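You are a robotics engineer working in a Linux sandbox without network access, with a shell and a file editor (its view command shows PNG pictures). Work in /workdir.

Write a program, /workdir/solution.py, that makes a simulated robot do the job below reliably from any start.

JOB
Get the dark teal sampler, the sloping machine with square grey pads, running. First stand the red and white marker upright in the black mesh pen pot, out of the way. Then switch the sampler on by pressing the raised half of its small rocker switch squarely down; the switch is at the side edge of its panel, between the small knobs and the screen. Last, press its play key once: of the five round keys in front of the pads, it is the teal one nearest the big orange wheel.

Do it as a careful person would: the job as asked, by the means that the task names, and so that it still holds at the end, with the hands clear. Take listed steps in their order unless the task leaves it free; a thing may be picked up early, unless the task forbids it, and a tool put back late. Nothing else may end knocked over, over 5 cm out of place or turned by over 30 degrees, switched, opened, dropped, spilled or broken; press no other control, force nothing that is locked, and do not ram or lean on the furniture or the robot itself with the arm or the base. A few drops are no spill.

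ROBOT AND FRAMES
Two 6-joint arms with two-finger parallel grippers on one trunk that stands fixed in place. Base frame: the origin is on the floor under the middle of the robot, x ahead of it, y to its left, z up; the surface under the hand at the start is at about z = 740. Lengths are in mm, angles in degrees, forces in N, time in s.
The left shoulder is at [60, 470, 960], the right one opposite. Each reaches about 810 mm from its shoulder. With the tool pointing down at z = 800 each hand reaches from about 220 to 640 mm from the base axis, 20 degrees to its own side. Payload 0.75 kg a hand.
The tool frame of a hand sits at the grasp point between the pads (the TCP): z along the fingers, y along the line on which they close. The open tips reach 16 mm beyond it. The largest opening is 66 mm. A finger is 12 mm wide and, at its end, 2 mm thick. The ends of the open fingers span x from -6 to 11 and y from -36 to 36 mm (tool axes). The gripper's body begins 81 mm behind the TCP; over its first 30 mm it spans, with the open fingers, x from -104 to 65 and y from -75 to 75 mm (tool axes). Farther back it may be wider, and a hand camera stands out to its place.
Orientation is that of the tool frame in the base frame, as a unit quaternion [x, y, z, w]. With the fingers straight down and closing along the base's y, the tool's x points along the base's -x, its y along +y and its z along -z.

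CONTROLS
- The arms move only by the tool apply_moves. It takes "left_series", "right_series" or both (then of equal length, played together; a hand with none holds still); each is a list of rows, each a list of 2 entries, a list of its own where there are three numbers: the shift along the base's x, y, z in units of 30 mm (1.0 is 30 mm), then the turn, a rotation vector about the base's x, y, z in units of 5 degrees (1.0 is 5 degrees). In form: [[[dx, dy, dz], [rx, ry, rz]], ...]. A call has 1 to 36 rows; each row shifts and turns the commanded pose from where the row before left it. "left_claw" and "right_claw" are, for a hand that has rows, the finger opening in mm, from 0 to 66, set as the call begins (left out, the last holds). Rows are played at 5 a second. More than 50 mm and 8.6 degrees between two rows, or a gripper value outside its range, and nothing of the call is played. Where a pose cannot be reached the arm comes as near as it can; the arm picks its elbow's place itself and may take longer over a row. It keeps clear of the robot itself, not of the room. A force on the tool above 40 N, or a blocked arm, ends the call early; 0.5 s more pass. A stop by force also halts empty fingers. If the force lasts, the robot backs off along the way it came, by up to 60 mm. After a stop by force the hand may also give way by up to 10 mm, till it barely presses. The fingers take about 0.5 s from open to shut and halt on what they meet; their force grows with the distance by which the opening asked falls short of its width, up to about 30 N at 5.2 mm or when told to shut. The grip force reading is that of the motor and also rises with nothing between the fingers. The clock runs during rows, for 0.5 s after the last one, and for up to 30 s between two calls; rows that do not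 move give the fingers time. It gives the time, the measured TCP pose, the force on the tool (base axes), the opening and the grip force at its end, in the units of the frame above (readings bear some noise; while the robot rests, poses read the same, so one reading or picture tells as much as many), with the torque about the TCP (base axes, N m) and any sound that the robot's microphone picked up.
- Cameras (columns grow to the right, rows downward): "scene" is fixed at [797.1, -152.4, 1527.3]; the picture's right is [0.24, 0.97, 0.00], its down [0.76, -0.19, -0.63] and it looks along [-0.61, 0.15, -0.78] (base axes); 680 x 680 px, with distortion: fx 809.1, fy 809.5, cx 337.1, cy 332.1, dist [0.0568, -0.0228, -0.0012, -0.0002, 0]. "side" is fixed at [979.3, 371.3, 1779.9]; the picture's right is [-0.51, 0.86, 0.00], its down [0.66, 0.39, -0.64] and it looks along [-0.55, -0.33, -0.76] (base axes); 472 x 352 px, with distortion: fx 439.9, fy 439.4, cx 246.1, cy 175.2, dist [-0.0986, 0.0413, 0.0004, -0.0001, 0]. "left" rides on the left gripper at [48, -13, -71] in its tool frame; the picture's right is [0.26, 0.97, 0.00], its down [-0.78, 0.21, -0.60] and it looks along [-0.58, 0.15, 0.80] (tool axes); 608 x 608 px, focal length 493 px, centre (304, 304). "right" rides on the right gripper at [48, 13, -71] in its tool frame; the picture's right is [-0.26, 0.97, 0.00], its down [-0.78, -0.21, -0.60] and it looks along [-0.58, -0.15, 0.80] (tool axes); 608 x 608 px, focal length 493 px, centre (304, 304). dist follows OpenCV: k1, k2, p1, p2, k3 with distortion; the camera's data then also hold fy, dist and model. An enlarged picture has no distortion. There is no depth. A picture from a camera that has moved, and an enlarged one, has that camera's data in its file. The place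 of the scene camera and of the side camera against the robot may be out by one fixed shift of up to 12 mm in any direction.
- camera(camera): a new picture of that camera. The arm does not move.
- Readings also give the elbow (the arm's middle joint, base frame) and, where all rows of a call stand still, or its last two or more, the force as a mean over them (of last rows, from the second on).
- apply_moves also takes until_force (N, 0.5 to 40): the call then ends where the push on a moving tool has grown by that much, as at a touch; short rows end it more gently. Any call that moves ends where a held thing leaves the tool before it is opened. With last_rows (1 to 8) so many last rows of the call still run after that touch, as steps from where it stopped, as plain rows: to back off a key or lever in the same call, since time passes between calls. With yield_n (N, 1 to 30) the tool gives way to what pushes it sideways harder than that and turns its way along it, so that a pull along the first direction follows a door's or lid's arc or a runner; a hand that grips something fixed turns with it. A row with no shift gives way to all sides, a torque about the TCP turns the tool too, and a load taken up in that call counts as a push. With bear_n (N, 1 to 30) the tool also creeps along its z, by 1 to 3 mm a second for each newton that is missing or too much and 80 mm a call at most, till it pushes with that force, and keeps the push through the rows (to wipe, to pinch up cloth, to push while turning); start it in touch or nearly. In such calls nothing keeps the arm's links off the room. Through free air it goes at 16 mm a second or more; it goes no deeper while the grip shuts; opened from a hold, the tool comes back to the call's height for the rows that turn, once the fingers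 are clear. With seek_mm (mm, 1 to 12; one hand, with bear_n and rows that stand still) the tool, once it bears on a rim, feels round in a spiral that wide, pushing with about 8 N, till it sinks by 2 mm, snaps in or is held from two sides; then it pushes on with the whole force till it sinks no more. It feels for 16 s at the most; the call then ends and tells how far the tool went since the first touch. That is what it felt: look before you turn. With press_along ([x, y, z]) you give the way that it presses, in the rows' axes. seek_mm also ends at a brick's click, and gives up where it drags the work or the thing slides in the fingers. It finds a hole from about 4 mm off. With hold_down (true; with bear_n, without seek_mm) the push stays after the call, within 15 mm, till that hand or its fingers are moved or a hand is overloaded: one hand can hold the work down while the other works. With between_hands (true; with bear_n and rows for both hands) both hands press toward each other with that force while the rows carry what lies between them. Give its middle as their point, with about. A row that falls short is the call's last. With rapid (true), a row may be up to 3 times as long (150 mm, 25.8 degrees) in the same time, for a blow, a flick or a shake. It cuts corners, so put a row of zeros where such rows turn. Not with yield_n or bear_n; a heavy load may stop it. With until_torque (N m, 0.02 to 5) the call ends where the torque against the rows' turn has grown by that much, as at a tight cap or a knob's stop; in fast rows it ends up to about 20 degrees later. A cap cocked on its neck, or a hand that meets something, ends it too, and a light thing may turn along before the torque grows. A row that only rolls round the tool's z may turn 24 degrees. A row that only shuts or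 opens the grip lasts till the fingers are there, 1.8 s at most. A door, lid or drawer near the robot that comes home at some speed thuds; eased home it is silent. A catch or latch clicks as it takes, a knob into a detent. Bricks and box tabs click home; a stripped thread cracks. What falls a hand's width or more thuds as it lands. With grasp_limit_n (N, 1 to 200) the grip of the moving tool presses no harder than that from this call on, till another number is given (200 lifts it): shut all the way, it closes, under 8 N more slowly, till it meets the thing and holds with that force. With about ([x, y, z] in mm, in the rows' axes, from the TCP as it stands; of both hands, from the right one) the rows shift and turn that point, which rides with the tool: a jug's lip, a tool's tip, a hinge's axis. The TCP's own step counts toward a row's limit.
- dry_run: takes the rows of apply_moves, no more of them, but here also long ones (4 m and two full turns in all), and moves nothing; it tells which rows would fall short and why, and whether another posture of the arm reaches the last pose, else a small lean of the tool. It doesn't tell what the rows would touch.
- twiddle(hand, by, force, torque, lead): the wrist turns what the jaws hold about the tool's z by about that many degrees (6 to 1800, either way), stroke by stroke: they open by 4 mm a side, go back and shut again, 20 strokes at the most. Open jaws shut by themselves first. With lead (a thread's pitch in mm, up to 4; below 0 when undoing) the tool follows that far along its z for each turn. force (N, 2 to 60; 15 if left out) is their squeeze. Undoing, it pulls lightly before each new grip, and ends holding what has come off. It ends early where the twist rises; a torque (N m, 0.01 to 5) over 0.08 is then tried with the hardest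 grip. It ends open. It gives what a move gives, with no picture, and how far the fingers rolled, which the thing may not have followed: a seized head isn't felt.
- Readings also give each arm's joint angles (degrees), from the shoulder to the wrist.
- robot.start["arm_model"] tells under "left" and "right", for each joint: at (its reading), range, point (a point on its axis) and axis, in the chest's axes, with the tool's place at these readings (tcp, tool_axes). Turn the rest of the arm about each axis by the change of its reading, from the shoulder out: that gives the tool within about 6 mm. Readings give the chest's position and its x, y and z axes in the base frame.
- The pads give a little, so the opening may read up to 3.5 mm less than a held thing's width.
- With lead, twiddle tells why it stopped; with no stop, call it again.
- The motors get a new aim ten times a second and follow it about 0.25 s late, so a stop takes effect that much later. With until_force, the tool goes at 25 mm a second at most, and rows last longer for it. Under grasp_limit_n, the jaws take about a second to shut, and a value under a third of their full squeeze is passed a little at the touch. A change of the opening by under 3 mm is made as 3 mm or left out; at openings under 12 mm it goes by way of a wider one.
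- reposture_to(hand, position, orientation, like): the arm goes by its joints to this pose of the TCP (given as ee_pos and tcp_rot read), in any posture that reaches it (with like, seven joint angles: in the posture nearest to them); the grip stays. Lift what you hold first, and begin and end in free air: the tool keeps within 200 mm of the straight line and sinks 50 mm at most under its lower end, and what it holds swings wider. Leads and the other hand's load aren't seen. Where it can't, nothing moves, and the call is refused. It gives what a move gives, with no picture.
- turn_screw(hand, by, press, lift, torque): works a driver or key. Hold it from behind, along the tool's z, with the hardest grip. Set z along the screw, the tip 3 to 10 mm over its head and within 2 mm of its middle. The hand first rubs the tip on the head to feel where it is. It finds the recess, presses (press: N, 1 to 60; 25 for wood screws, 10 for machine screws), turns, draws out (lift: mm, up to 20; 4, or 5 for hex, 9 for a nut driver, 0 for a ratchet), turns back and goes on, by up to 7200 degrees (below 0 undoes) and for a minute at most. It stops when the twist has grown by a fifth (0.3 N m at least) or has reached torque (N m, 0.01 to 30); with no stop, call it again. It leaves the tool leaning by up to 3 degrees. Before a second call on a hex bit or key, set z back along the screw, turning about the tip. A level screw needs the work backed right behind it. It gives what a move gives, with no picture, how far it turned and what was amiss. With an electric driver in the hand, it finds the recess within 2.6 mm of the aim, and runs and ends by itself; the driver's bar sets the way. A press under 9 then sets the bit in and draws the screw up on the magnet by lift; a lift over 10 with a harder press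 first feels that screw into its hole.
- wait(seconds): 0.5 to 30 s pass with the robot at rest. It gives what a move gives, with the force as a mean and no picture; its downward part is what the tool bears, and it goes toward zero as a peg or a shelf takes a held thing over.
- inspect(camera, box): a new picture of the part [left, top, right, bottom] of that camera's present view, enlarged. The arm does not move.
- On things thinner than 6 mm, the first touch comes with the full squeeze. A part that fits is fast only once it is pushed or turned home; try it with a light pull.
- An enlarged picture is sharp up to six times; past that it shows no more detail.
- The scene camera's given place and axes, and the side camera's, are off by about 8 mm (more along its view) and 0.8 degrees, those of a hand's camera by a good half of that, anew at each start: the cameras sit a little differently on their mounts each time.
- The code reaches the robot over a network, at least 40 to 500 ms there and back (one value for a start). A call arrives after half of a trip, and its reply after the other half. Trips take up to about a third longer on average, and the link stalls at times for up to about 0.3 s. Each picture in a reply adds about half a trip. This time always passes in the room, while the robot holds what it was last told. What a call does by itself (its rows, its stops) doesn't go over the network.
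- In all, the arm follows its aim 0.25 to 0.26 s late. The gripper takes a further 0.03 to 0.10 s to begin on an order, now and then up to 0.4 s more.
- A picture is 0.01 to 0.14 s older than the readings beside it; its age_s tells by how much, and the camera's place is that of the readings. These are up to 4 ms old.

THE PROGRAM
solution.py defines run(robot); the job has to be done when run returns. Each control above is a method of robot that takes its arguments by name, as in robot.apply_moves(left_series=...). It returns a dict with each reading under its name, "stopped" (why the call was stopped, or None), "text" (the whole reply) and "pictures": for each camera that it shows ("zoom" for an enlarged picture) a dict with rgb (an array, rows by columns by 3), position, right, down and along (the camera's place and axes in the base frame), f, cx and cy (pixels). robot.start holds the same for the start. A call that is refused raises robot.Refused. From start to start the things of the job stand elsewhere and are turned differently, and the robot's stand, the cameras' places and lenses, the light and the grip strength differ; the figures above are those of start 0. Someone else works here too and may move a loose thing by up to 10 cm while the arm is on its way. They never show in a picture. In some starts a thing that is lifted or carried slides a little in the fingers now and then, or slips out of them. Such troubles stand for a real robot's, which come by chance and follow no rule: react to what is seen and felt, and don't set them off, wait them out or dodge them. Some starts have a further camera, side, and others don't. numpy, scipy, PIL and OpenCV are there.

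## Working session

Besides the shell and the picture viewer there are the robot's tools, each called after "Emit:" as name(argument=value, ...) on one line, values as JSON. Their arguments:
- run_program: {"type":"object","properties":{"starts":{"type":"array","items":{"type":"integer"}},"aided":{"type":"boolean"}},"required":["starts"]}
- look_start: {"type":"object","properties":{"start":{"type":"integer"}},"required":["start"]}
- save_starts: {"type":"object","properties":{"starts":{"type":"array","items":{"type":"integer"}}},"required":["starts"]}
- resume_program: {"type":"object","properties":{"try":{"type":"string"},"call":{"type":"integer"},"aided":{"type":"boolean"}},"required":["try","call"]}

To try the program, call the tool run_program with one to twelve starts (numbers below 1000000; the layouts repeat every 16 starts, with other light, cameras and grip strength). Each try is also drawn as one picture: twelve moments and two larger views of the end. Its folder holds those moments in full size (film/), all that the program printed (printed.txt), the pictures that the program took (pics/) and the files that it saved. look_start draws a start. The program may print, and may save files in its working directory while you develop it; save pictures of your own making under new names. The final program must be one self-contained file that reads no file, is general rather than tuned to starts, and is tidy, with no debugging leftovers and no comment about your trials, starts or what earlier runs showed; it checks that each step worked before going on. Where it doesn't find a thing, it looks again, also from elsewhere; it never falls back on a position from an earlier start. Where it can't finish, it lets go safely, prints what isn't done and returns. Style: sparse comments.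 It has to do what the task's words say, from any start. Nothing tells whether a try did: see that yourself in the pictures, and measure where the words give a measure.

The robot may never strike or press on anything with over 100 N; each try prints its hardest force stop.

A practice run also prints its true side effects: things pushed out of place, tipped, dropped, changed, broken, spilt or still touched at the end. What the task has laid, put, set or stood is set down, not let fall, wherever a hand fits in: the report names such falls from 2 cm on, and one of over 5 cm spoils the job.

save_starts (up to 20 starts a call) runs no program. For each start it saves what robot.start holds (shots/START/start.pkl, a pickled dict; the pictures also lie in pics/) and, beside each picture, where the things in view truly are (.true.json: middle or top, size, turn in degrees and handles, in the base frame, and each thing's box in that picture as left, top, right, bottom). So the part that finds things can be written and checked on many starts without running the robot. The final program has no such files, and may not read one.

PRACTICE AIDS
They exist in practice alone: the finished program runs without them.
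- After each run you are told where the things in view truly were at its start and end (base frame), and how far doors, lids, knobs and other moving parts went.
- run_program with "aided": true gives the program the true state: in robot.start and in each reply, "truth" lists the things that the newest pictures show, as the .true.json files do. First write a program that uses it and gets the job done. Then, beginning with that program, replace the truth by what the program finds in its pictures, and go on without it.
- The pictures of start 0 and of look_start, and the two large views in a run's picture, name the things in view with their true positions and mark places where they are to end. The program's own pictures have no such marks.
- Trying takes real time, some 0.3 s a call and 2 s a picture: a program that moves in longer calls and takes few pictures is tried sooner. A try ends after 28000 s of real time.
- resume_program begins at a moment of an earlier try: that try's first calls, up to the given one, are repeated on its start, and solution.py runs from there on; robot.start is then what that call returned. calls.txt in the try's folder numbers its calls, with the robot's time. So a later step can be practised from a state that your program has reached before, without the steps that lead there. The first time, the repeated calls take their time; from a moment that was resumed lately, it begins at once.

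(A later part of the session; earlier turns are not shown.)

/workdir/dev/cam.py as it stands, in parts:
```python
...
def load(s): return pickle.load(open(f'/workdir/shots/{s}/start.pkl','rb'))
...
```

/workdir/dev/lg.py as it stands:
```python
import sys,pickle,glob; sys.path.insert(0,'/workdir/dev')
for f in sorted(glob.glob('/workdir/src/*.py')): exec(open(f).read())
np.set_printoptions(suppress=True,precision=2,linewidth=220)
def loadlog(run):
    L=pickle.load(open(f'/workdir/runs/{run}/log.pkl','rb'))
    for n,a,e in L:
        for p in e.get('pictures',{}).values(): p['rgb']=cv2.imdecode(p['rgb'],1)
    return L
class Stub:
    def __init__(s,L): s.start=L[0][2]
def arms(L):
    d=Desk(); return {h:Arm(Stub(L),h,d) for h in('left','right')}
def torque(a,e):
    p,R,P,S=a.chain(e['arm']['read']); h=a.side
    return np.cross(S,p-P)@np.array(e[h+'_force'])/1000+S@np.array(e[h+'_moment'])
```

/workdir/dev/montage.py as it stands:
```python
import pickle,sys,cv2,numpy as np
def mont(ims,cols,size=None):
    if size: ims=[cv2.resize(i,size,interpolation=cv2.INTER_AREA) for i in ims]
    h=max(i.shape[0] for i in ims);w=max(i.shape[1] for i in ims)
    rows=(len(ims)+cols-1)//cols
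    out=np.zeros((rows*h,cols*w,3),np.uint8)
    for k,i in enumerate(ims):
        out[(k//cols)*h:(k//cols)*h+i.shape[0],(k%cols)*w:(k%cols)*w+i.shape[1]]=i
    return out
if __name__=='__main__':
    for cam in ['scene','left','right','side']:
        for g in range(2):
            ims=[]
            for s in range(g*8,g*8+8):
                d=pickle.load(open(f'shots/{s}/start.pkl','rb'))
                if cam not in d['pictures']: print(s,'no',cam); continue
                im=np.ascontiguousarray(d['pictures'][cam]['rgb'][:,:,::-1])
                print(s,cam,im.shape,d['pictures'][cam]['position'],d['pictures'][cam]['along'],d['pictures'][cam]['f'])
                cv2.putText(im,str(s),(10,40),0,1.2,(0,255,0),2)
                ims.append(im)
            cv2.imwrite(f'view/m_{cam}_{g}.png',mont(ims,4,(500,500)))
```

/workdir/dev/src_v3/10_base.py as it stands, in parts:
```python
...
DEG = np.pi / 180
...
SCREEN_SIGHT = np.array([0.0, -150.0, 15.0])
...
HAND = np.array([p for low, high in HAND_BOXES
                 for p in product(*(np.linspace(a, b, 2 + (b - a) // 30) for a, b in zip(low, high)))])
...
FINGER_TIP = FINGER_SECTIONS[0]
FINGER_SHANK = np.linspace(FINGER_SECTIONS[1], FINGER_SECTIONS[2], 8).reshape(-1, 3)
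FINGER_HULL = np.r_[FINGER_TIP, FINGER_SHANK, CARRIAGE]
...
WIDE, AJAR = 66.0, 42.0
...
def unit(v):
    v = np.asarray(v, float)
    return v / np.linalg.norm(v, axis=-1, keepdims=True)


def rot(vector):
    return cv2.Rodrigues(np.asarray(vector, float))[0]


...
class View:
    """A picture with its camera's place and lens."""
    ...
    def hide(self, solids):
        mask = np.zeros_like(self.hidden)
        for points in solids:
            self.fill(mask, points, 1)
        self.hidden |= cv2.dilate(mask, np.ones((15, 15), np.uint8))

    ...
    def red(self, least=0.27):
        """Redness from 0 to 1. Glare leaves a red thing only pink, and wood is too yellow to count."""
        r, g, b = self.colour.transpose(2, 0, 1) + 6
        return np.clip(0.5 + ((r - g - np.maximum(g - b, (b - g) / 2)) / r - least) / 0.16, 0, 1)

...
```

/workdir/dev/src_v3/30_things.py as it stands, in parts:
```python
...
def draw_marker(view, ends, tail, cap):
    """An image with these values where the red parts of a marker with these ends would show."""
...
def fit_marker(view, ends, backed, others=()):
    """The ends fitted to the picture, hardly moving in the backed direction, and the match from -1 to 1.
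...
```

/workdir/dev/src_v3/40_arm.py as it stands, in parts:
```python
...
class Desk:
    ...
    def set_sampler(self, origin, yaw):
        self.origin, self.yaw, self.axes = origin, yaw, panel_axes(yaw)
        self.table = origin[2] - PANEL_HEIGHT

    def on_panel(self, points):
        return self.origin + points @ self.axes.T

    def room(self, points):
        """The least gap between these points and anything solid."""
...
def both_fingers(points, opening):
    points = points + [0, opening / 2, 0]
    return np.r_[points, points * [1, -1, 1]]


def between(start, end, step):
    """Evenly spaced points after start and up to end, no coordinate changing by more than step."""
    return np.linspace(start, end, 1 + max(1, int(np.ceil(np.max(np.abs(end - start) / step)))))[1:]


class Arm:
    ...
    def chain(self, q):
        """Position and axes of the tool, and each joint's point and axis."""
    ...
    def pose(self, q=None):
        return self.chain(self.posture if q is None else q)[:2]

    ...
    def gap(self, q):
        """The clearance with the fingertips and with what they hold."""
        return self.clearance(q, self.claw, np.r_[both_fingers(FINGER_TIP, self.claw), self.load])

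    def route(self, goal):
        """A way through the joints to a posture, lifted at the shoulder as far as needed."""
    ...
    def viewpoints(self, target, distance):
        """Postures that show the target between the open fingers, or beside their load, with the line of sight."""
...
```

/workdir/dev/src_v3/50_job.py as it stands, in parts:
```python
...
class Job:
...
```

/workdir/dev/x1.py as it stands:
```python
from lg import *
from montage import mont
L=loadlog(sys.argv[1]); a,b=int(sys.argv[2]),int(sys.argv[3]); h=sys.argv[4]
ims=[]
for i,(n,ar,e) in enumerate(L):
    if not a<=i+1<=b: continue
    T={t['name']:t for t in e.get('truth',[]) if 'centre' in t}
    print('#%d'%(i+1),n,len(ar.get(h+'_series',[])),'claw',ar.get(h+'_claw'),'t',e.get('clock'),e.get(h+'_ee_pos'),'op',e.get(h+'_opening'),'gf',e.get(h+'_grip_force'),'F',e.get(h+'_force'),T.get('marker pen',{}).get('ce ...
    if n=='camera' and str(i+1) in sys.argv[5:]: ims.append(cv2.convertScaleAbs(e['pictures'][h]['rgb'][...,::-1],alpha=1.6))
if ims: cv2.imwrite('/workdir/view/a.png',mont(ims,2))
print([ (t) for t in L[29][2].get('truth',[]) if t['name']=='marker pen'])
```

```bash
cd /workdir && python3 dev/x2.py | cut -c1-210
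```

```text
/021_start1 l op 15.6 gf 33.5  | 15.5 15.5 15.5 15.6 15.6 | [] []
021_start10 l op 16.4 gf 33.1  | 16.4 16.6 16.6 16.6 16.6 | [] []
021_start13 l op 0.0 gf 23.4  | 0.0 0.0 | [] []
/021_start2 l op 0.0 gf 26.0  | 0.0 0.0 | [] []
022_start13 l op 15.5 gf 33.4  [ 26 -0 3 -105 -0 35] lean -0 | 15.5 15.5 15.5 15.5 15.5 | [' [ 27 -0 2 -104 1 35'] [' [ 27 -1 -0 -102 1 39']
/022_start2 l op 15.5 gf 32.8  [ 27 -0 8 -107 -0 24] lean -14 | 15.5 15.5 15.5 15.5 15.5 | [' [ 25 0 12 -109 -0 23'] [' [ 24 1 16 -111 -2 23']
/022_start3 l op 19.2 gf 31.3  [-105 0 38 26 -0 5] lean 14 | 19.2 19.2 19.2 19.2 19.2 | [' [-102 -1 39 27 -1 1'] [' [-103 -2 40 26 -2 1']
/022_start4 r op 19.1 gf 33.0  [-101 -0 49 25 -0 0] lean -0 | 19.1 18.8 18.8 18.8 18.8 | [' [-100 0 47 26 -1 -3'] [' [-99 0 48 27 -1 0']
/022_start8 l op 15.6 gf 29.0  [ 26 -0 6 -105 0 39] lean 21 | 15.6 15.6 15.6 15.6 15.6 | [' [ 28 0 6 -103 1 38'] [' [ 24 1 15 -109 1 39']
023_start11 l op 19.1 gf 33.4  [-107 0 23 27 0 6] lean 7 | 0.0 row 6 (z79 | [] []
023_start11 l op 17.7 gf 33.2  [-107 0 23 27 -0 6] lean 7 | 17.7 17.7 17.7 17.7 17.6 | [' [-107 -0 22 27 -0 5'] [' [-107 -1 22 27 -1 4']
023_start12 l op 15.7 gf 32.5  [ 24 -0 -2 -95 -0 61] lean 0 | 15.7 15.7 15.7 15.7 15.7 | [' [ 23 0 -2 -96 -1 62'] [' [ 23 -0 -2 -96 -0 61']
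023_start13 l op 15.5 gf 32.4  [ 26 0 3 -105 0 35] lean 0 | 0.0 row 6 (z77 | [] []
023_start13 l op 15.5 gf 33.2  [ 26 0 3 -105 0 35] lean -0 | 15.5 15.5 15.5 15.5 15.5 | [' [ 27 -0 2 -104 1 35'] [' [ 26 -0 1 -104 1 37']
/023_start3 l op 19.2 gf 30.4  [-105 0 38 26 -0 5] lean 14 | 19.2 19.2 19.2 19.2 19.2 | [' [-103 1 39 27 -1 0'] [' [-102 0 38 26 -3 -5']
/023_start5 l op 18.8 gf 20.4  [-105 0 37 26 -0 4] lean -7 | 18.8 18.8 18.8 18.4 18.0 | [' [-104 1 36 27 -1 3'] [' [-103 -0 36 27 -1 1']
/023_start6 l op 15.7 gf 27.9  [ 24 -0 -2 -95 -0 61] lean 0 | 15.6 15.6 15.6 15.6 15.6 | [' [ 23 -0 -2 -96 -0 61'] [' [ 21 -0 -2 -98 0 62']
027_start11 l op 19.1 gf 33.2  [-107 -0 23 27 0 6] lean 7 | 0.0 row 8 (z102 | [] []
027_start11 l op 15.4 gf 33.4  [ 26 0 4 -105 -0 37] lean -7 | 15.4 15.4 15.4 15.4 15.4 | [' [ 26 -0 4 -105 -1 36'] [' [ 26 0 2 -103 -1 43']
027_start12 l op 15.7 gf 32.8  [ 24 0 -2 -95 0 61] lean 0 | 15.7 15.4 15.4 15.4 15.4 | [' [ 23 -0 -3 -96 0 61'] [' [ 23 -0 -2 -96 0 61']
027_start14 l op 18.5 gf 27.1  [-105 -0 38 26 0 5] lean -14 | 18.5 18.2 18.2 18.2 18.2 | [' [-105 -2 38 25 -1 4'] [' [-105 -2 39 25 -1 4']
/027_start4 r op 18.8 gf 33.4  [-101 -0 49 25 -0 0] lean -0 | 18.8 18.8 18.8 18.8 18.8 | [' [-97 1 45 26 0 -10'] [' [-89 2 56 27 0 -14']
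/027_start6 l op 15.7 gf 28.0  [ 24 0 -2 -95 0 61] lean 0 | 15.7 15.6 15.6 15.6 15.6 | [' [ 25 0 -3 -94 0 61'] [' [ 24 -0 -4 -93 0 64']
/027_start7 l op 19.2 gf 21.2  [-101 0 49 25 0 0] lean -0 | 19.2 19.0 19.0 19.0 19.0 | [' [-99 0 48 26 -2 -3'] [' [-98 -1 50 27 -2 -2']
029_start15 l op 15.8 gf 19.7  [ 24 0 -2 -95 0 61] lean 0 | 0.0 row 5 (z68 | [] []
029_start15 l op 15.8 gf 20.2  [ 24 0 -2 -95 0 61] lean 0 | 0.0 row 5 (z69 | [] []
029_start15 l op 15.8 gf 19.7  [ 24 0 -2 -95 0 61] lean 0 | 15.7 0.0 row 9 (z146thud | [' [ 23 -0 -4 -90 1 71'] []
029_start17 l op 19.0 gf 32.9  [-105 -0 35 26 -0 3] lean 0 | 19.0 19.0 19.0 19.0 19.0 | [' [-104 -1 35 27 -2 2'] [' [-103 0 36 27 -1 1']
029_start18 l op 18.7 gf 32.1  [-107 -0 25 27 -0 9] lean 21 | 18.7 18.7 18.7 18.7 18.7 | [' [-105 -0 27 28 -1 5'] [' [-105 -0 27 28 -2 4']
029_start19 l op 19.0 gf 32.9  [-105 0 38 26 -0 5] lean 14 | 19.0 18.9 18.9 18.7 18.7 | [' [-102 0 39 27 -2 -0'] [' [-99 -1 46 27 -2 -3']
029_start20 r op 15.6 gf 32.8  [ 26 0 3 -105 0 35] lean 0 | 15.6 15.6 15.6 15.6 15.6 | [' [ 28 0 2 -103 -2 35'] [' [ 25 0 0 -29 -2 124']
029_start20 r op 16.7 gf 33.3  [-95 -0 61 24 -0 -2] lean 0 | 16.7 16.7 16.7 16.7 16.7 | [' [-95 -0 61 23 1 -4'] [' [-86 1 72 23 1 -7']
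029_start24 l op 15.6 gf 27.4  [ 26 0 6 -105 -0 39] lean 21 | 15.6 15.6 15.6 15.6 15.6 | [' [ 26 0 9 -106 0 39'] [' [ 26 -0 6 -104 -1 44']
031_start21 l op 18.4 gf 21.4  [-95 -0 64 24 -0 1] lean -14 | 18.4 | [] []
031_start24 l op 15.6 gf 27.4  [ 26 0 6 -105 -0 39] lean 21 | 15.6 | [] []
031_start25 l op 18.7 gf 26.9  [-105 -0 39 26 0 6] lean 21 | 18.7 | [] []
031_start36 r op 19.1 gf 32.6  [-101 -0 49 25 -0 0] lean -0 | 19.1 | [] []
032_start21 l op 18.5 gf 20.9  [-95 0 64 24 -0 1] lean -14 | 0.0 row 5 (z58 | [] []
032_start21 l op 16.5 gf 21.0  [-95 0 64 24 -0 1] lean -14 | 16.5 16.5 16.5 16.5 | [' [-96 -0 67 24 2 5'] []
032_start21 l op 19.4 gf 21.5  [-95 0 61 24 0 -2] lean -0 | 19.2 19.2 19.2 19.2 19.2 | [' [-94 -2 61 24 -0 -4'] [' [-94 -2 61 24 1 -4']
032_start24 l op 15.6 gf 27.4  [ 26 0 6 -105 0 39] lean 21 | 0.0 row 7 (z97 | [] []
032_start24 l op 15.6 gf 28.2  [ 26 0 6 -105 0 39] lean 21 | 15.6 15.6 15.6 15.6 | [' [ 26 1 8 -106 1 38'] []
032_start24 l op 16.5 gf 28.4  [-107 0 23 27 0 6] lean -7 | 0.0 row 8 (z101 | [] []
032_start24 l op 15.6 gf 28.1  [ 26 -0 6 -105 0 39] lean 21 | 15.6 15.6 15.6 15.6 15.6 | [' [ 25 0 7 -106 2 38'] [' [ 26 -0 4 -104 0 42']
032_start25 l op 18.7 gf 26.8  [-105 -0 39 26 -0 6] lean 21 | 0.0 row 8 (z101thud | [] []
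032_start36 r op 19.1 gf 32.6  [-101 0 49 25 0 0] lean -0 | 0.0 row 6 (z78 | [] []
032_start36 r op 16.7 gf 32.9  [-101 -0 49 25 -0 0] lean -0 | 16.7 16.6 16.6 16.6 16.6 | [' [-75 3 82 26 1 -7'] []
032_start36 r op 16.6 gf 32.9  [-95 0 61 24 -0 -2] lean 0 | 16.6 16.6 16.6 16.6 16.6 | [' [-94 3 59 26 -0 -3'] [' [-93 3 59 27 -1 -4']
```

```bash
cd /workdir && cat dev/lift.py; cat runs/030_start15/printed.txt | cut -c1-200 | head -50; python3 dev/x1.py 032_start25 27 34 left 2>&1 | cut -c1-220; ls runs/032_start25 runs/032_start25/film
```

```text
def one_grasp(ends, top, from_end, slant, above=1):
    tips = both_fingers(FINGER_TIP, 2 * MARKER_RADIUS) - [3, 0, 0]
    down = unit((ends[1 - top] - ends[top]) * [1, 1, 0])
    for lean in (0, 7, -7, 14, -14):
        axes = rot(down * lean * DEG) @ frame(np.sin(slant * DEG) * down - np.cos(slant * DEG) * UP, -down)
        depth = (MARKER_RADIUS - above + (tips @ axes[2]).min()) / axes[2, 2]
        yield ends[top] + from_end * down - axes @ [3, 0, depth], axes


def run(robot):
    job = Job(robot)
    job.survey(); job.locate_pot()
    def mk():
        t = [t for t in SPY.truth if t['name'] == 'marker pen']
        return t and '%d/%d' % (t[0]['tilt'], t[0]['centre'][2])
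    for var in VARIANTS:
        ends = job.locate_marker(); job.marker = ends.mean(0)
        arm = job.nearest(job.marker, job.desk.pot)
        ok = [(p, a) for p, a in one_grasp(ends, *var) if reach_cost(arm, p, a) < 60]
        if not ok:
            print(var, 'out of reach'); continue
        position, axes = ok[0]
        arm.claw = AJAR
        arm.travel(arm.solve(position - 60 * axes[:, 2], axes))
        for back in (22, 0):
            seen, match = fit_marker(arm.look(), ends, UP)
            k = np.linalg.norm(ends - position, axis=1).argmin()
            position, ends = position + (seen - ends)[k] * [1, 1, 0], seen
            if back: arm.settle(position - back * axes[:, 2], axes, (2.5, 4), axes[:, 2])
        if match < 0.7:
            print(var, 'moved'); arm.line(position - 60 * axes[:, 2], axes); continue
        arm.line(position, axes, 8, free=False)
        arm.grip(0)
        at, turned = arm.pose()
        o = ['op %.1f gf %.0f dz %.1f' % (arm.opening, SPY.last[arm.side + '_grip_force'], at[2] - position[2])]
        arm.load = np.linspace(*(ends - at) @ turned, 8)
        try:
            arm.line(at + 55 * UP, turned, free=False); arm.look(); o.append(mk())
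            for _ in range(3):
                arm.play([STILL] * 10); arm.check_hold(); o.append(mk())
            arm.line(at + 15 * UP, turned, 8, free=False); o.append(mk())
            arm.line(at, turned, 4, free=False)
        except Lost:
            o.append('LOST')
        arm.release()
        arm.line(position - 60 * axes[:, 2], axes, free=False)
        print(var, *o)
    job.withdraw()


VARIANTS = [(0, 24, 28), (0, 24, 14), (0, 24, 0), (0, 38, 28), (0, 24, 28, -1.5), (1, 24, 14), (0, 38, 14), (0, 24, 28), (0, 24, 14), (0, 24, 21)]
(0, 24, 28) op 15.8 gf 20 dz 0.4 1/803 1/805 0/806 0/807 1/765
(0, 24, 14) moved
(0, 24, 0) op 15.8 gf 20 dz -0.2 2/805 2/806 2/807 1/808 2/763
(0, 38, 28) op 15.7 gf 20 dz 0.6 3/809 3/811 3/812 3/813 2/764
(0, 24, 28, -1.5) op 15.7 gf 20 dz 2.5 3/802 3/804 3/805 4/806 3/764
(1, 24, 14) op 17.9 gf 20 dz 0.4 9/800 10/801 10/802 10/803 10/764
(0, 38, 14) op 15.8 gf 20 dz 0.3 18/803 18/805 18/806 19/807 18/763
(0, 24, 28) op 15.8 gf 20 dz 0.2 30/806 30/808 30/809 30/810 29/762
(0, 24, 14) op 15.8 gf 21 dz 0.2 33/804 33/806 33/807 33/808 34/765
lost in check_hold
(0, 24, 21) op 15.8 gf 20 dz 0.3 LOST
calls 180 pics 46 cpu 10
#27 camera 0 claw None t None None op None gf None F None [253.0, 185.0, 749.0] 
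#28 apply_moves 4 claw 42.0 t 65.1 [244.4, 136.5, 759.9] op 41.1 gf 0.1 F [7.2, -10.0, 15.4] [253.0, 185.0, 749.0] 
#29 camera 0 claw None t None None op None gf None F None [253.0, 185.0, 749.0] 
#30 apply_moves 4 claw 0.0 t 66.9 [243.2, 137.6, 757.3] op 18.7 gf 26.8 F [1.7, -1.7, 9.2] [254.0, 185.0, 749.0] 
#31 apply_moves 8 claw 0.0 t 69.8 [244.4, 136.8, 858.6] op 0.0 gf 16.6 F [-0.2, -2.0, 0.2] [182.0, 229.0, 33.0] stopped in row 8 (left hand): the held thing left 
#32 reposture_to 0 claw None t 70.8 [244.6, 137.1, 858.7] op 0.0 gf 16.4 F [-1.1, 3.1, -1.7] [183.0, 229.0, 33.0] 
#33 apply_moves 16 claw 66.0 t 74.6 [257.8, 203.7, 925.8] op 66.0 gf 0.2 F [11.5, -9.9, -2.1] [183.0, 229.0, 33.0] 
#34 camera 0 claw None t None None op None gf None F None [183.0, 229.0, 33.0] 
[{'name': 'marker pen', 'centre': [254.0, 185.0, 749.0], 'size': [135.0, 20.0, 18.0], 'yaw': -111.0, 'tilt': 3, 'foot_top_z': [739.0, 759.0]}]
runs/032_start25:
calls.txt
film
film.png
log.pkl
notes.txt
pics
printed.txt
solution.py

runs/032_start25/film:
00_0s.png
01_11s.png
02_17s.png
03_34s.png
04_50s.png
05_65s.png
06_87s.png
07_96s.png
08_114s.png
09_133s.png
10_150s.png
11_160s.png
```

View /workdir/runs/032_start25/film.png

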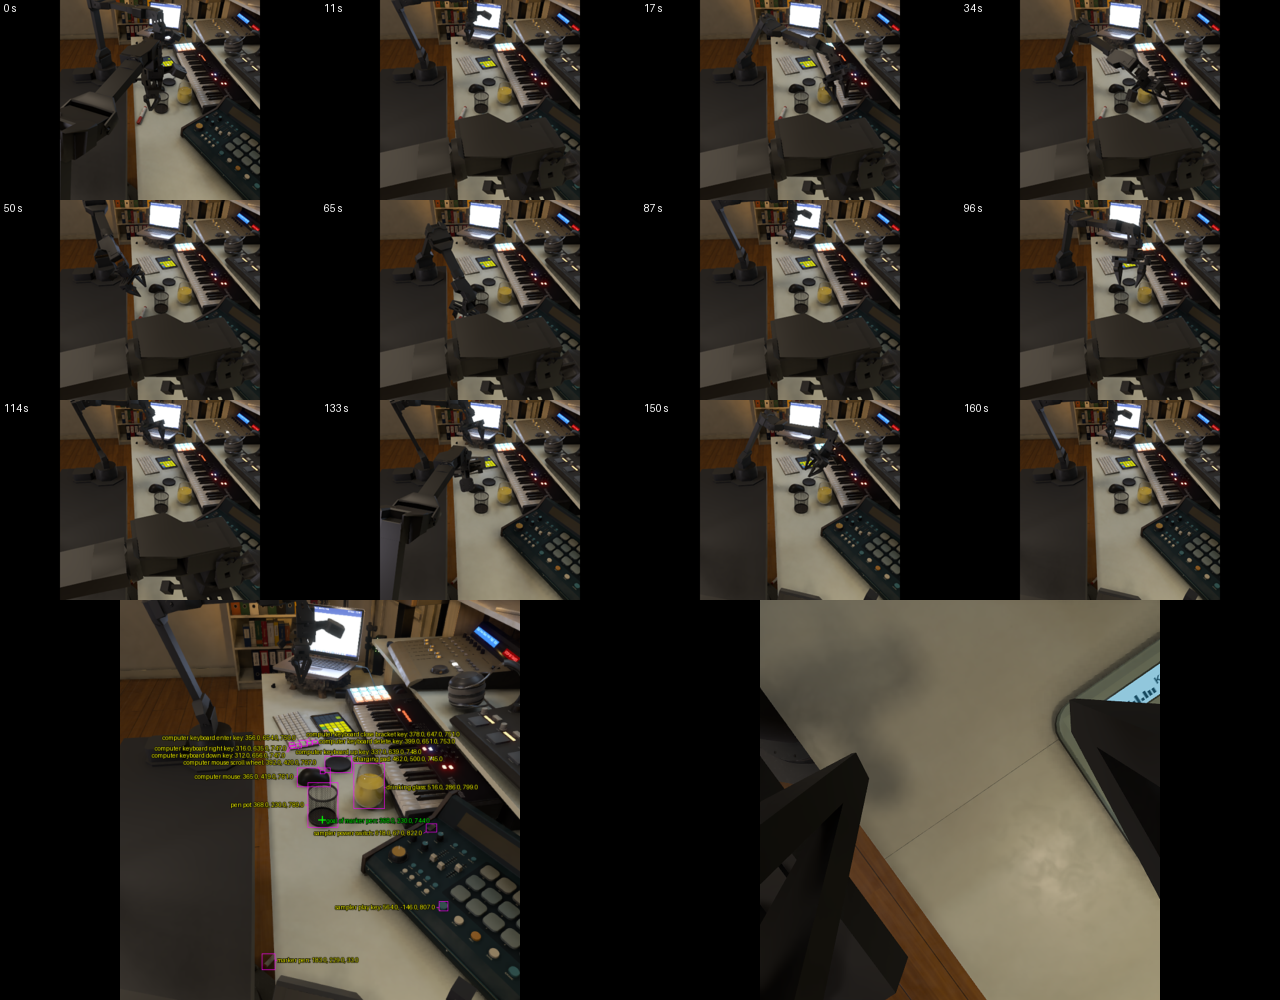

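```bash
cd /workdir && cat > dev/x3.py <<'E'
import pickle,glob,re,numpy as np,os
from scipy.spatial.transform import Rotation as Ro
np.set_printoptions(suppress=True,precision=0,linewidth=200)
import sys
for d in sorted(glob.glob('/workdir/runs/'+(sys.argv[1] if len(sys.argv)>1 else '0[2-9]*'))):
    if not os.path.exists(d+'/log.pkl'): continue
    L=pickle.load(open(d+'/log.pkl','rb'))
    def mk(e):
        t=[t for t in e.get('truth',[]) if t['name']=='marker pen']
        return t[0] if t else None
    for i,(n,a,e) in enumerate(L):
        if n=='apply_moves' and e.get('stopped') and 'left the tool' in e['stopped']:
            h='left' if 'left hand' in e['stopped'] else 'right'
            b=next((mk(L[j][2]) for j in range(i-1,0,-1) if mk(L[j][2])),None)
            c=next((mk(L[j][2]) for j in range(i+2,min(i+8,len(L))) if mk(L[j][2])),None)
            R=Ro.from_quat(e[h+'_tcp_rot']).as_matrix()
            if not(b and c): print(d[-11:],'no truth'); continue
            ax=np.array([np.cos(np.radians(b['yaw'])),np.sin(np.radians(b['yaw'])),0]); pr=np.cross([0,0,1],ax)
            m=np.array(c['centre'])-b['centre']
            print(d[-11:],'tcp z %.0f'%e[h+'_ee_pos'][2],'from',np.array(b['centre']),'to',np.array(c['centre']),'moved along %.0f across %.0f turn %.0f'%(m@ax,m@pr,c['yaw']-b['yaw']),'| fingers along %.2f across %.2f'%(R[:,2]@ax,R[:,2]@pr))
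E
python3 dev/x3.py; grep -v "reply \[\]" runs/032_start36/notes.txt | sed 's/ band .*//' | tail -32 | cut -c1-200
```

```text
023_start11 tcp z 837 from [325. 118. 749.] to [321. 118. 748.] moved along 3 across -2 turn 6 | fingers along -0.17 across -0.10
023_start13 tcp z 836 from [352.  45. 749.] to [348.  45. 749.] moved along -4 across -1 turn 1 | fingers along 0.26 across -0.03
027_start11 tcp z 860 from [326. 118. 749.] to [298. 111. 749.] moved along 28 across -8 turn 3 | fingers along -0.18 across -0.11
029_start15 tcp z 825 from [360.  39. 749.] to [359.  40. 749.] moved along -0 across 1 turn 0 | fingers along 0.44 across 0.04
029_start15 tcp z 826 from [359.  40. 749.] to [356.  39. 749.] moved along -3 across 1 turn -1 | fingers along 0.43 across 0.03
029_start15 tcp z 903 from [358.  37. 848.] to [ 335. -395.    8.] moved along -322 across -289 turn -32 | fingers along 0.55 across 0.08
030_start15 tcp z 813 from [298.  54. 750.] to [291.  55. 750.] moved along -4 across 6 turn -2 | fingers along 0.31 across 0.06
032_start21 tcp z 823 from [282. 128. 749.] to [308. 151. 748.] moved along -2 across 35 turn 0 | fingers along -0.38 across 0.35
032_start24 tcp z 863 from [230.  61. 749.] to [216.  53. 750.] moved along -8 across 14 turn 10 | fingers along 0.19 across 0.42
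032_start24 tcp z 863 from [258.  50. 750.] to [253.  77. 750.] moved along 27 across 6 turn -11 | fingers along -0.17 across 0.15
032_start25 tcp z 859 from [254. 185. 749.] to [183. 229.  33.] moved along -16 across -82 turn 165 | fingers along -0.25 across -0.28
032_start36 tcp z 835 from [287. -65. 749.] to [290. -63. 749.] moved along 4 across 0 turn -3 | fingers along -0.32 across -0.07
#69 t=150 travel r [  5.  -16.5 102.7  -0.   93.9  -0. ] at [ 329.7 -447.5 1087. ] miss [-0.5 -0.9  1.9]
#71 t=150 find_pot [515.  -90.  740.8] 0.50 m [ 363. -455. 1055.]/-176
#72 t=156 travel r [ 51.2  38.5  51.6 -26.3  76.2 -61.6] at [491.  -71.5 978.3] miss [-0.2 -0.2 -4.9]
#73 t=156 find_pot [500.  -41.  740.8] 0.58 m [504. -61. 938.]/-90 p [512. -55. 789.]/41
#73 t=156 POTSTAYS False
#74 t=161 travel r [ 61.6  47.3  51.6 -63.2  77.7 -84.6] at [490.7 -38.9 976.2] miss [-1.1 -0.9 -3.1]
#75 t=161 MARK 0.43 [513.2 -47.8 938. ] ax [-29.  11.  95.] moved [37.6  5.6] m [514. -59. 932.]/161 p [512. -55. 789.]/41
#75 t=161 HOLD [-93.   3.  59.  27.  -1.  -4.] 16.6
#75 t=161 find_pot [501.  -40.  740.8] 0.53 m [514. -59. 932.]/161 p [512. -55. 789.]/41
#75 t=161 POTSTAYS True
#76 t=163 line r [491.9 -38.  959.3] miss [-1.1  0.8  0.8] [ 0.3 -0.  -0.1] F [3.0, 6.8, 5.0] op 16.6 el 54
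#77 t=165 line r [491.9 -38.  879.3] miss [-1.1  2.  -1.4] [0.3 0.  0.1] F [3.8, 7.4, 3.3] op 16.6 el 57
#78 t=165 MARK 0.44 [512.5 -43.8 839.7] ax [-30.  10.  95.] moved [37.1  6.7] m [514. -56. 833.]/168 p [512. -55. 789.]/41
#78 t=165 HOLD [-93.   3.  59.  27.  -1.  -4.] 16.6
#79 t=167 line r [491.9 -38.  855.3] miss [-0.7  1.8  3.9] [ 0.2 -0.1  0.2] F [-3.0, -1.9, 5.9] op 16.6 el 57
#81 t=170 line r [441.8 -20.5 903.4] miss [-0.5 -0.9  2.6] [ 0.2  0.  -0.1] F [1.9, 0.9, -7.4] op 41.6 el 60
#82 t=173 travel r [  52.6   33.8   57.   -25.7   74.3 -104. ] at [ 470.7  -67.7 1001.6] miss [-0.4  1.4  3.4]
#83 t=173 find_pot [501.  -39.  740.8] 0.57 m [507. -52. 805.]/167 p [512. -55. 789.]/41
#84 t=177 travel r [  39.5   17.1   89.9    5.6   33.2 -168.4] at [ 485.1 -104.4  986.5] miss [-0.1  0.7 -2. ]
#85 t=177 find_pot [500.  -46.  740.8] 0.43 m [507. -52. 805.]/167 p [512. -55. 789.]/41
#85 t=177 STANDS True m [507. -52. 805.]/167 p [512. -55. 789.]/41
#85 t=177 press plan right 4 [   6.    4. -100.] [  4.6 -34.1  15.4]
#85 t=177 press plan right 4 [   6.    4. -100.] [  4.6 -34.1  15.4]
#86 t=185 travel r [ 19.   16.6 101.8  -4.9  53.3   9.1] at [ 476.  -341.9  891.2] miss [-1.1 -0.9 -0.1]
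#87 t=187 line r [ 478.7 -341.5  874.4] miss [0.8 0.8 2.6] [ 0.4 -0.2 -0.1] F [-0.2, 0.4, 5.0] op 65.5 el 102
#88 t=188 line r [ 480.1 -342.   860.4] miss [ 0.9 -0.4  0.7] [-0.2 -0.3 -0.1] F [4.1, 1.2, 6.9] op 65.5 el 103
#89 t=189 line r [ 481.1 -342.3  849.5] miss [-0.5  1.4 -0. ] [ 0.5 -0.1 -0.1] F [3.5, 2.2, 7.1] op 65.5 el 104
#90 t=193 reply ['heard: click']
#91 t=195 line r [ 479.1 -340.5  865. ] miss [ 1.8  1.  -0.1] [ 0.4 -0.2  0.1] F [-1.9, -1.8, -10.3] op 65.5 el 103
#92 t=196 line r [ 477.1 -341.   891.3] miss [1.7 1.1 1.2] [ 0.3 -0.   0.2] F [0.3, -1.0, -9.3] op 65.5 el 101
#92 t=196 CLICKS right 7 1
#93 t=200 travel r [  5.  -16.5 102.7  -0.   93.9  -0. ] at [ 330.7 -445.9 1085.9] miss [0.5 0.6 0.8]
```

```bash
cd /workdir && cat dev/lg.py; cat dev/hv4.py; cat dev/g2.py; grep " fit " runs/032_start36/notes.txt | tail -1
```

```text
import sys,pickle,glob; sys.path.insert(0,'/workdir/dev')
for f in sorted(glob.glob('/workdir/src/*.py')): exec(open(f).read())
np.set_printoptions(suppress=True,precision=2,linewidth=220)
def loadlog(run):
    L=pickle.load(open(f'/workdir/runs/{run}/log.pkl','rb'))
    for n,a,e in L:
        for p in e.get('pictures',{}).values(): p['rgb']=cv2.imdecode(p['rgb'],1)
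    return L
class Stub:
    def __init__(s,L): s.start=L[0][2]
def arms(L):
    d=Desk(); return {h:Arm(Stub(L),h,d) for h in('left','right')}
def torque(a,e):
    p,R,P,S=a.chain(e['arm']['read']); h=a.side
    return np.cross(S,p-P)@np.array(e[h+'_force'])/1000+S@np.array(e[h+'_moment'])
from lg import *
from montage import mont
ims=[]
for spec in sys.argv[1:]:
    run,ks=spec.split(':'); L=loadlog(run)
    for k in map(int,ks.split(',')):
        e=L[k-1][2]; s=e['snap']
        v=View(e['pictures'][s['side']]); v.position,v.axes=s['pos'],s['axes']; p,R=s['pose']
        im=cv2.convertScaleAbs(v.rgb[...,::-1],alpha=1.5)
        if len(s['load']):
            d=draw_marker(v,p+s['load'][[0,-1]]@R.T); cs,_=cv2.findContours(d,cv2.RETR_LIST,cv2.CHAIN_APPROX_NONE); cv2.drawContours(im,cs,-1,(0,255,0),1)
        cs,_=cv2.findContours(v.red().astype(np.uint8),cv2.RETR_LIST,cv2.CHAIN_APPROX_NONE); cv2.drawContours(im,cs,-1,(255,255,0),1)
        ring=heading(np.arange(28)*np.pi/14)
        for h in (3,96.5):
            for u in v.project(s['pot']+h*UP+38.5*ring):
                if np.isfinite(u).all(): cv2.circle(im,tuple(int(x) for x in u),2,(0,255,255),-1)
        cv2.putText(im,run[4:]+' #%d'%k,(5,20),0,0.7,(255,255,255),2)
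        ims.append(cv2.resize(im,(456,456),interpolation=cv2.INTER_AREA))
cv2.imwrite('/workdir/view/a.png',mont(ims,3))
from g import *
for s in (0,1,3,4,7,9):
    job,ends=setup(s); print('layout',s,job.desk.origin.round())
    for P,S in ((ROCKER,ROCKER_STYLES),(PLAY_KEY,KEY_STYLES)):
      for arm in job.arms:
        t=time.time(); c,A,tip=press_plan(arm,P,S)
        if A is None: continue
        n=job.desk.axes[:,2]; q=arm.solve(job.desk.on_panel(P)-A@tip,A); q2=arm.solve(job.desk.on_panel(P)+50*n-A@tip,A)
        print('  ',arm.side[0],'cost %.1f'%c,(q/DEG).round(),'up elbow %.0f'%(q2[2]/DEG),'n in tool',n@A,'z in panel',A[:,2]@job.desk.axes,tip,'gap %.1f'%arm.clearance(q,WIDE),'%.1fs'%(time.time()-t))
#20 t=48 fit right 4 dq [ 0.  -0.4  0.3  4.5 -0.4 -0.3] mnt [ 0.1 -0.5  0.2] [ 0.8 -5.4  6.9] org [ 482.2 -375.5  818.8] -18.5 res [2.  0.8 1.7 2.8] fing 0.15
```

```bash
cd /workdir && cat > dev/y1.py <<'E'
from lg import *
from montage import mont
L=loadlog('032_start36')
job=Job(Stub(L)); a=job.arms[1]; d=job.desk
a.errors=np.r_[np.array([0,-.4,.3,4.5,-.4,-.3,.1,-.5,.2])*DEG,.8,-5.4,6.9]
d.set_sampler(np.array([482.2,-375.5,818.8]),-18.5*DEG); d.pot=np.array([501,-39,740.8])
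a.read=L[91][2]['arm']['read']; a.claw=WIDE
print(a.posture/DEG,a.gap(a.posture))
V=a.viewpoints(d.on_panel(SCREEN_SIGHT),330)
def cost(v): return np.arccos(-v[1][2])+0.15*np.abs(v[0]-a.posture).max()
for q,s in sorted(V,key=cost)[:8]:
    try: r=min(map(a.gap,a.route(q)))
    except Unfinished: r=None
    print((q/DEG).round(),a.pose(q)[0].round(),'gap %.0f'%a.gap(q),r)
q=sorted(V,key=cost)[0][0]
for p in between(a.posture,q,8*DEG):
    pos,ax,piv,_=a.chain(p); local=np.r_[HAND,both_fingers(FINGER_SHANK,66),both_fingers(FINGER_TIP,66)]; pts=pos+local@ax.T
    print((p/DEG).round(),'gap %.0f room %.0f col %.0f'%(a.gap(p),d.room(pts),np.linalg.norm((pts-a.shoulder)[:,:2],axis=1).min()-130))
ims=[]
for k in (44,75,78):
    e=L[k-1][2]; s=e['snap']; v=View(e['pictures']['right']); v.position,v.axes=s['pos'],s['axes']; p,R=s['pose']
    v.hide(np.split(p+both_fingers(FINGER_HULL,s['opening'])@R.T,2))
    pads=np.array([3,0,8]); held=s['load'][[0,-1]]-pads
    slid=[p+(pads+(held+sh*unit(held[1]-held[0]))@rot([0,-sw*DEG,0]))@R.T for sw,sh in product(range(-21,52,3),range(-8,9,4))]
    ends,m=fit_marker(v,p+(pads+held)@R.T,R[:,1],slid); print(k,m)
    im=cv2.convertScaleAbs(v.rgb[...,::-1],alpha=1.5)
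    for E,c in ((ends,(0,255,0)),(p+(pads+held)@R.T,(255,0,255))):
        cs,_=cv2.findContours((draw_marker(v,E,1,1)>0).astype(np.uint8),cv2.RETR_LIST,cv2.CHAIN_APPROX_NONE); cv2.drawContours(im,cs,-1,c,1)
    cs,_=cv2.findContours((v.red(.21)>.5).astype(np.uint8),cv2.RETR_LIST,cv2.CHAIN_APPROX_NONE); cv2.drawContours(im,cs,-1,(255,255,0),1)
    ims.append(im)
cv2.imwrite('/workdir/view/a.png',mont(ims,3))
E
python3 dev/y1.py
```

```text
[ 18.88  16.72 101.28  -4.54  53.49   8.6 ] 8.700495248345447
[-23. -21. 115.  28.  75.  56.] [ 359. -499. 1066.] gap 66 None
[  8. -18. 112. -27.  75. -96.] [ 374. -516. 1071.] gap 83 12.054183122816767
[ 15.  -9. 104. -20.  94. -17.] [ 349. -462. 1056.] gap 89 13.110073497720421
[ -2. -15. 106.   0.  88.   5.] [ 341. -480. 1057.] gap 54 8.248111483445697
[-44. -20. 122.  46.  67. 100.] [ 365. -584. 1059.] gap 72 0.030174741291787655
[-16. -13. 105.  -0.  88. -48.] [ 338. -548. 1057.] gap 59 8.223025199905166
[  6. -10. 102.  -5.  68. 134.] [ 432. -446. 1067.] gap 48 8.223025199905166
[ 26.  -4. 103. -18.  93.  34.] [ 351. -399. 1031.] gap 83 15.964079577200863
[ 12.  10. 104.   1.  57.  16.] gap -7 room -7 col 201
[  5.   4. 106.   6.  61.  24.] gap -6 room -6 col 179
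[ -2.  -2. 108.  12.  64.  32.] gap 1 room 1 col 156
[ -9.  -9. 111.  17.  68.  40.] gap 23 room 23 col 126
[-16. -15. 113.  22.  71.  48.] gap 57 room 57 col 96
[-23. -21. 115.  28.  75.  56.] gap 66 room 93 col 66
44 0.5563785
75 0.43145603
78 0.43658972
```

View /workdir/view/a.png

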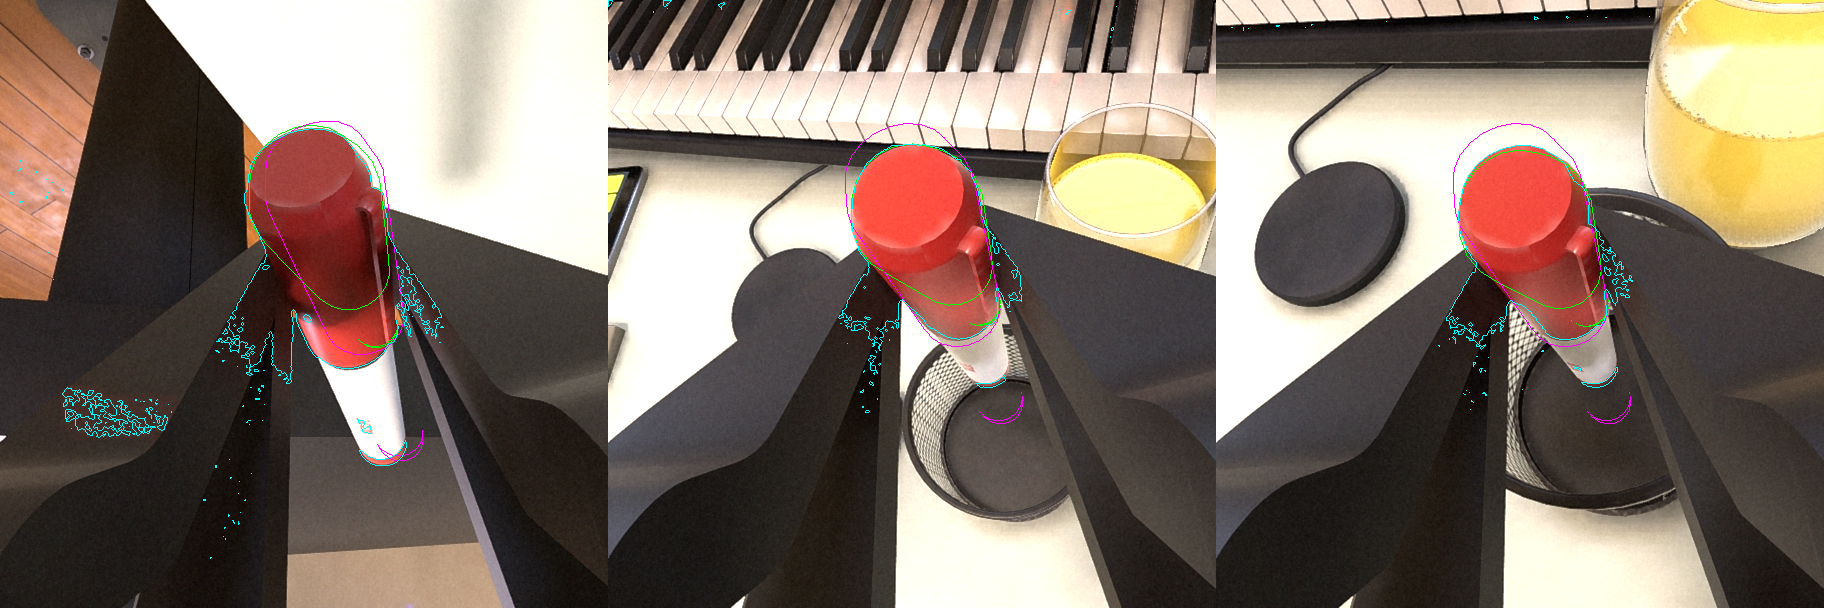

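```bash
cd /workdir && cat dev/held.py dev/held2.py dev/t7.py dev/t8.py dev/montage.py; ls dev; ls -la dev/*.pkl
```

```text
# collects pictures of the held marker
from lg import *
import os
out=[]
for d in sorted(glob.glob('/workdir/runs/02[2-9]*')+glob.glob('/workdir/runs/03[1-9]*')):
    run=os.path.basename(d)
    if not os.path.exists(d+'/log.pkl'): continue
    L=loadlog(run); first=None; off=None
    for i,(n,a,e) in enumerate(L):
        s=e.get('snap')
        if not s or 'load' not in s: continue
        if not len(s['load']): first=None; continue
        if first is None: first=s['load'][[0,-1]]; k=0
        T={t['name']:t for t in e.get('truth',[]) if 'centre' in t}
        out.append(dict(run=run,i=i+1,k=k,pic=e['pictures'][s['side']],snap=s,first=first,true=T.get('marker pen'),pot=T.get('pen pot'))); k+=1
pickle.dump(out,open('/workdir/dev/held.pkl','wb')); print(len(out))
from lg import *
from montage import mont
H=pickle.load(open('/workdir/dev/held.pkl','rb'))
def view_of(h):
    s=h['snap']; v=View(h['pic']); v.position,v.axes=s['pos'],s['axes']; p,R=s['pose']
    v.hide(np.split(p+both_fingers(FINGER_HULL,s['opening'])@R.T,2)); return v,p,R
def soft(v):
    r,g,b=v.colour.transpose(2,0,1)+6
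    return (r-g-np.maximum(g-b,0)*1.0-np.maximum(b-g,0)*0.5)/r
if __name__=='__main__':
    ims=[]
    for h in H:
        if h['k']!=1: continue
        v,p,R=view_of(h)
        im=v.rgb.astype(np.uint8)[60:560,180:440,::-1]
        c=cv2.applyColorMap((soft(v).clip(0,0.6)/0.6*255).astype(np.uint8),cv2.COLORMAP_JET)[60:560,180:440]
        x=np.hstack([im,c]).copy(); cv2.putText(x,h['run'][1:]+' %d'%h['i'],(3,20),0,0.7,(0,255,0),2)
        ims.append(cv2.resize(x,None,fx=0.55,fy=0.55,interpolation=cv2.INTER_AREA))
    print(len(ims)); cv2.imwrite('/workdir/view/a.png',mont(ims[:20],5))
from held2 import *
for h in H:
    v,p,R=view_of(h); s=h['snap']; ends=p+h['first']@R.T; foot=ends[ends[:,2].argmin()]
    if abs(ends[0,2]-ends[1,2])<110 or np.linalg.norm((foot-s['pot'])[:2])>25 or foot[2]<s['table']+100: continue
    v.hide(marker_parts(ends)); o=[]
    for sh in [(0,0),(30,0),(-30,0),(0,30),(0,-30),(60,0),(-60,0),(0,60),(0,-60)]:
        pl,sc=find_pot(v,s['table'],s['pot']+[*sh,0],14); o.append('%.2f'%sc)
    pl,sc=find_pot(v,s['table'],s['pot'],130)
    print(h['run'],h['i'],*o,'| wide %.2f'%sc,(pl-s['pot']).round())
from held2 import *
ims=[]
for h in H:
    if (h['run'],h['i']) not in [('022_start13',34),('023_start12',35),('023_start5',34),('027_start4',37),('027_start14',35),('022_start8',36)]: continue
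    v,p,R=view_of(h); s=h['snap']
    im=cv2.convertScaleAbs(v.rgb[...,::-1],alpha=1.7)
    cs,_=cv2.findContours(v.hidden,cv2.RETR_LIST,cv2.CHAIN_APPROX_NONE); cv2.drawContours(im,cs,-1,(0,255,0),1)
    for u in v.project(s['pot']+4*UP+30*heading(np.arange(0,6.28,0.2))):
        if np.isfinite(u).all(): cv2.circle(im,tuple(int(x) for x in u),2,(0,255,255),-1)
    for P,col in((FINGER_SECTIONS.reshape(-1,3),(0,0,255)),(CARRIAGE,(255,0,255))):
      for u in v.project(p+both_fingers(P,s['opening'])@R.T):
        if np.isfinite(u).all(): cv2.circle(im,tuple(int(x) for x in u),3,col,-1)
    ims.append(cv2.resize(im,(456,456),interpolation=cv2.INTER_AREA))
cv2.imwrite('/workdir/view/a.png',mont(ims,3))
import pickle,sys,cv2,numpy as np
def mont(ims,cols,size=None):
    if size: ims=[cv2.resize(i,size,interpolation=cv2.INTER_AREA) for i in ims]
    h=max(i.shape[0] for i in ims);w=max(i.shape[1] for i in ims)
    rows=(len(ims)+cols-1)//cols
    out=np.zeros((rows*h,cols*w,3),np.uint8)
    for k,i in enumerate(ims):
        out[(k//cols)*h:(k//cols)*h+i.shape[0],(k%cols)*w:(k%cols)*w+i.shape[1]]=i
    return out
if __name__=='__main__':
    for cam in ['scene','left','right','side']:
        for g in range(2):
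            ims=[]
            for s in range(g*8,g*8+8):
                d=pickle.load(open(f'shots/{s}/start.pkl','rb'))
                if cam not in d['pictures']: print(s,'no',cam); continue
                im=np.ascontiguousarray(d['pictures'][cam]['rgb'][:,:,::-1])
                print(s,cam,im.shape,d['pictures'][cam]['position'],d['pictures'][cam]['along'],d['pictures'][cam]['f'])
                cv2.putText(im,str(s),(10,40),0,1.2,(0,255,0),2)
                ims.append(im)
            cv2.imwrite(f'view/m_{cam}_{g}.png',mont(ims,4,(500,500)))
ba.py
cam.py
cover.py
e1.py
e2.py
e3.py
e4.py
err.py
err2.py
fake.py
fing.py
fr.py
fr2.py
fr3.py
g.py
g2.py
held.pkl
held.py
held2.py
held3.py
hv.py
hv2.py
hv3.py
hv4.py
k1.py
k2.py
ka.py
kin.py
lag.py
lg.py
lift.py
lying.pkl
m1.py
m2.py
montage.py
panel.py
paths.py
pics.py
scr.py
show.py
spy.py
src_v1
src_v2
src_v3
st.py
t1.py
t2.py
t3.py
t4.py
t5.py
t6.py
t7.py
t8.py
truth.py
x1.py
x2.py
x3.py
x4.py
xlib.py
y1.py
-rw-r--r-- 1 agent agent  82172099 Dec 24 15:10 dev/held.pkl
-rw-r--r-- 1 agent agent 139862198 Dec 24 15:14 dev/lying.pkl
```

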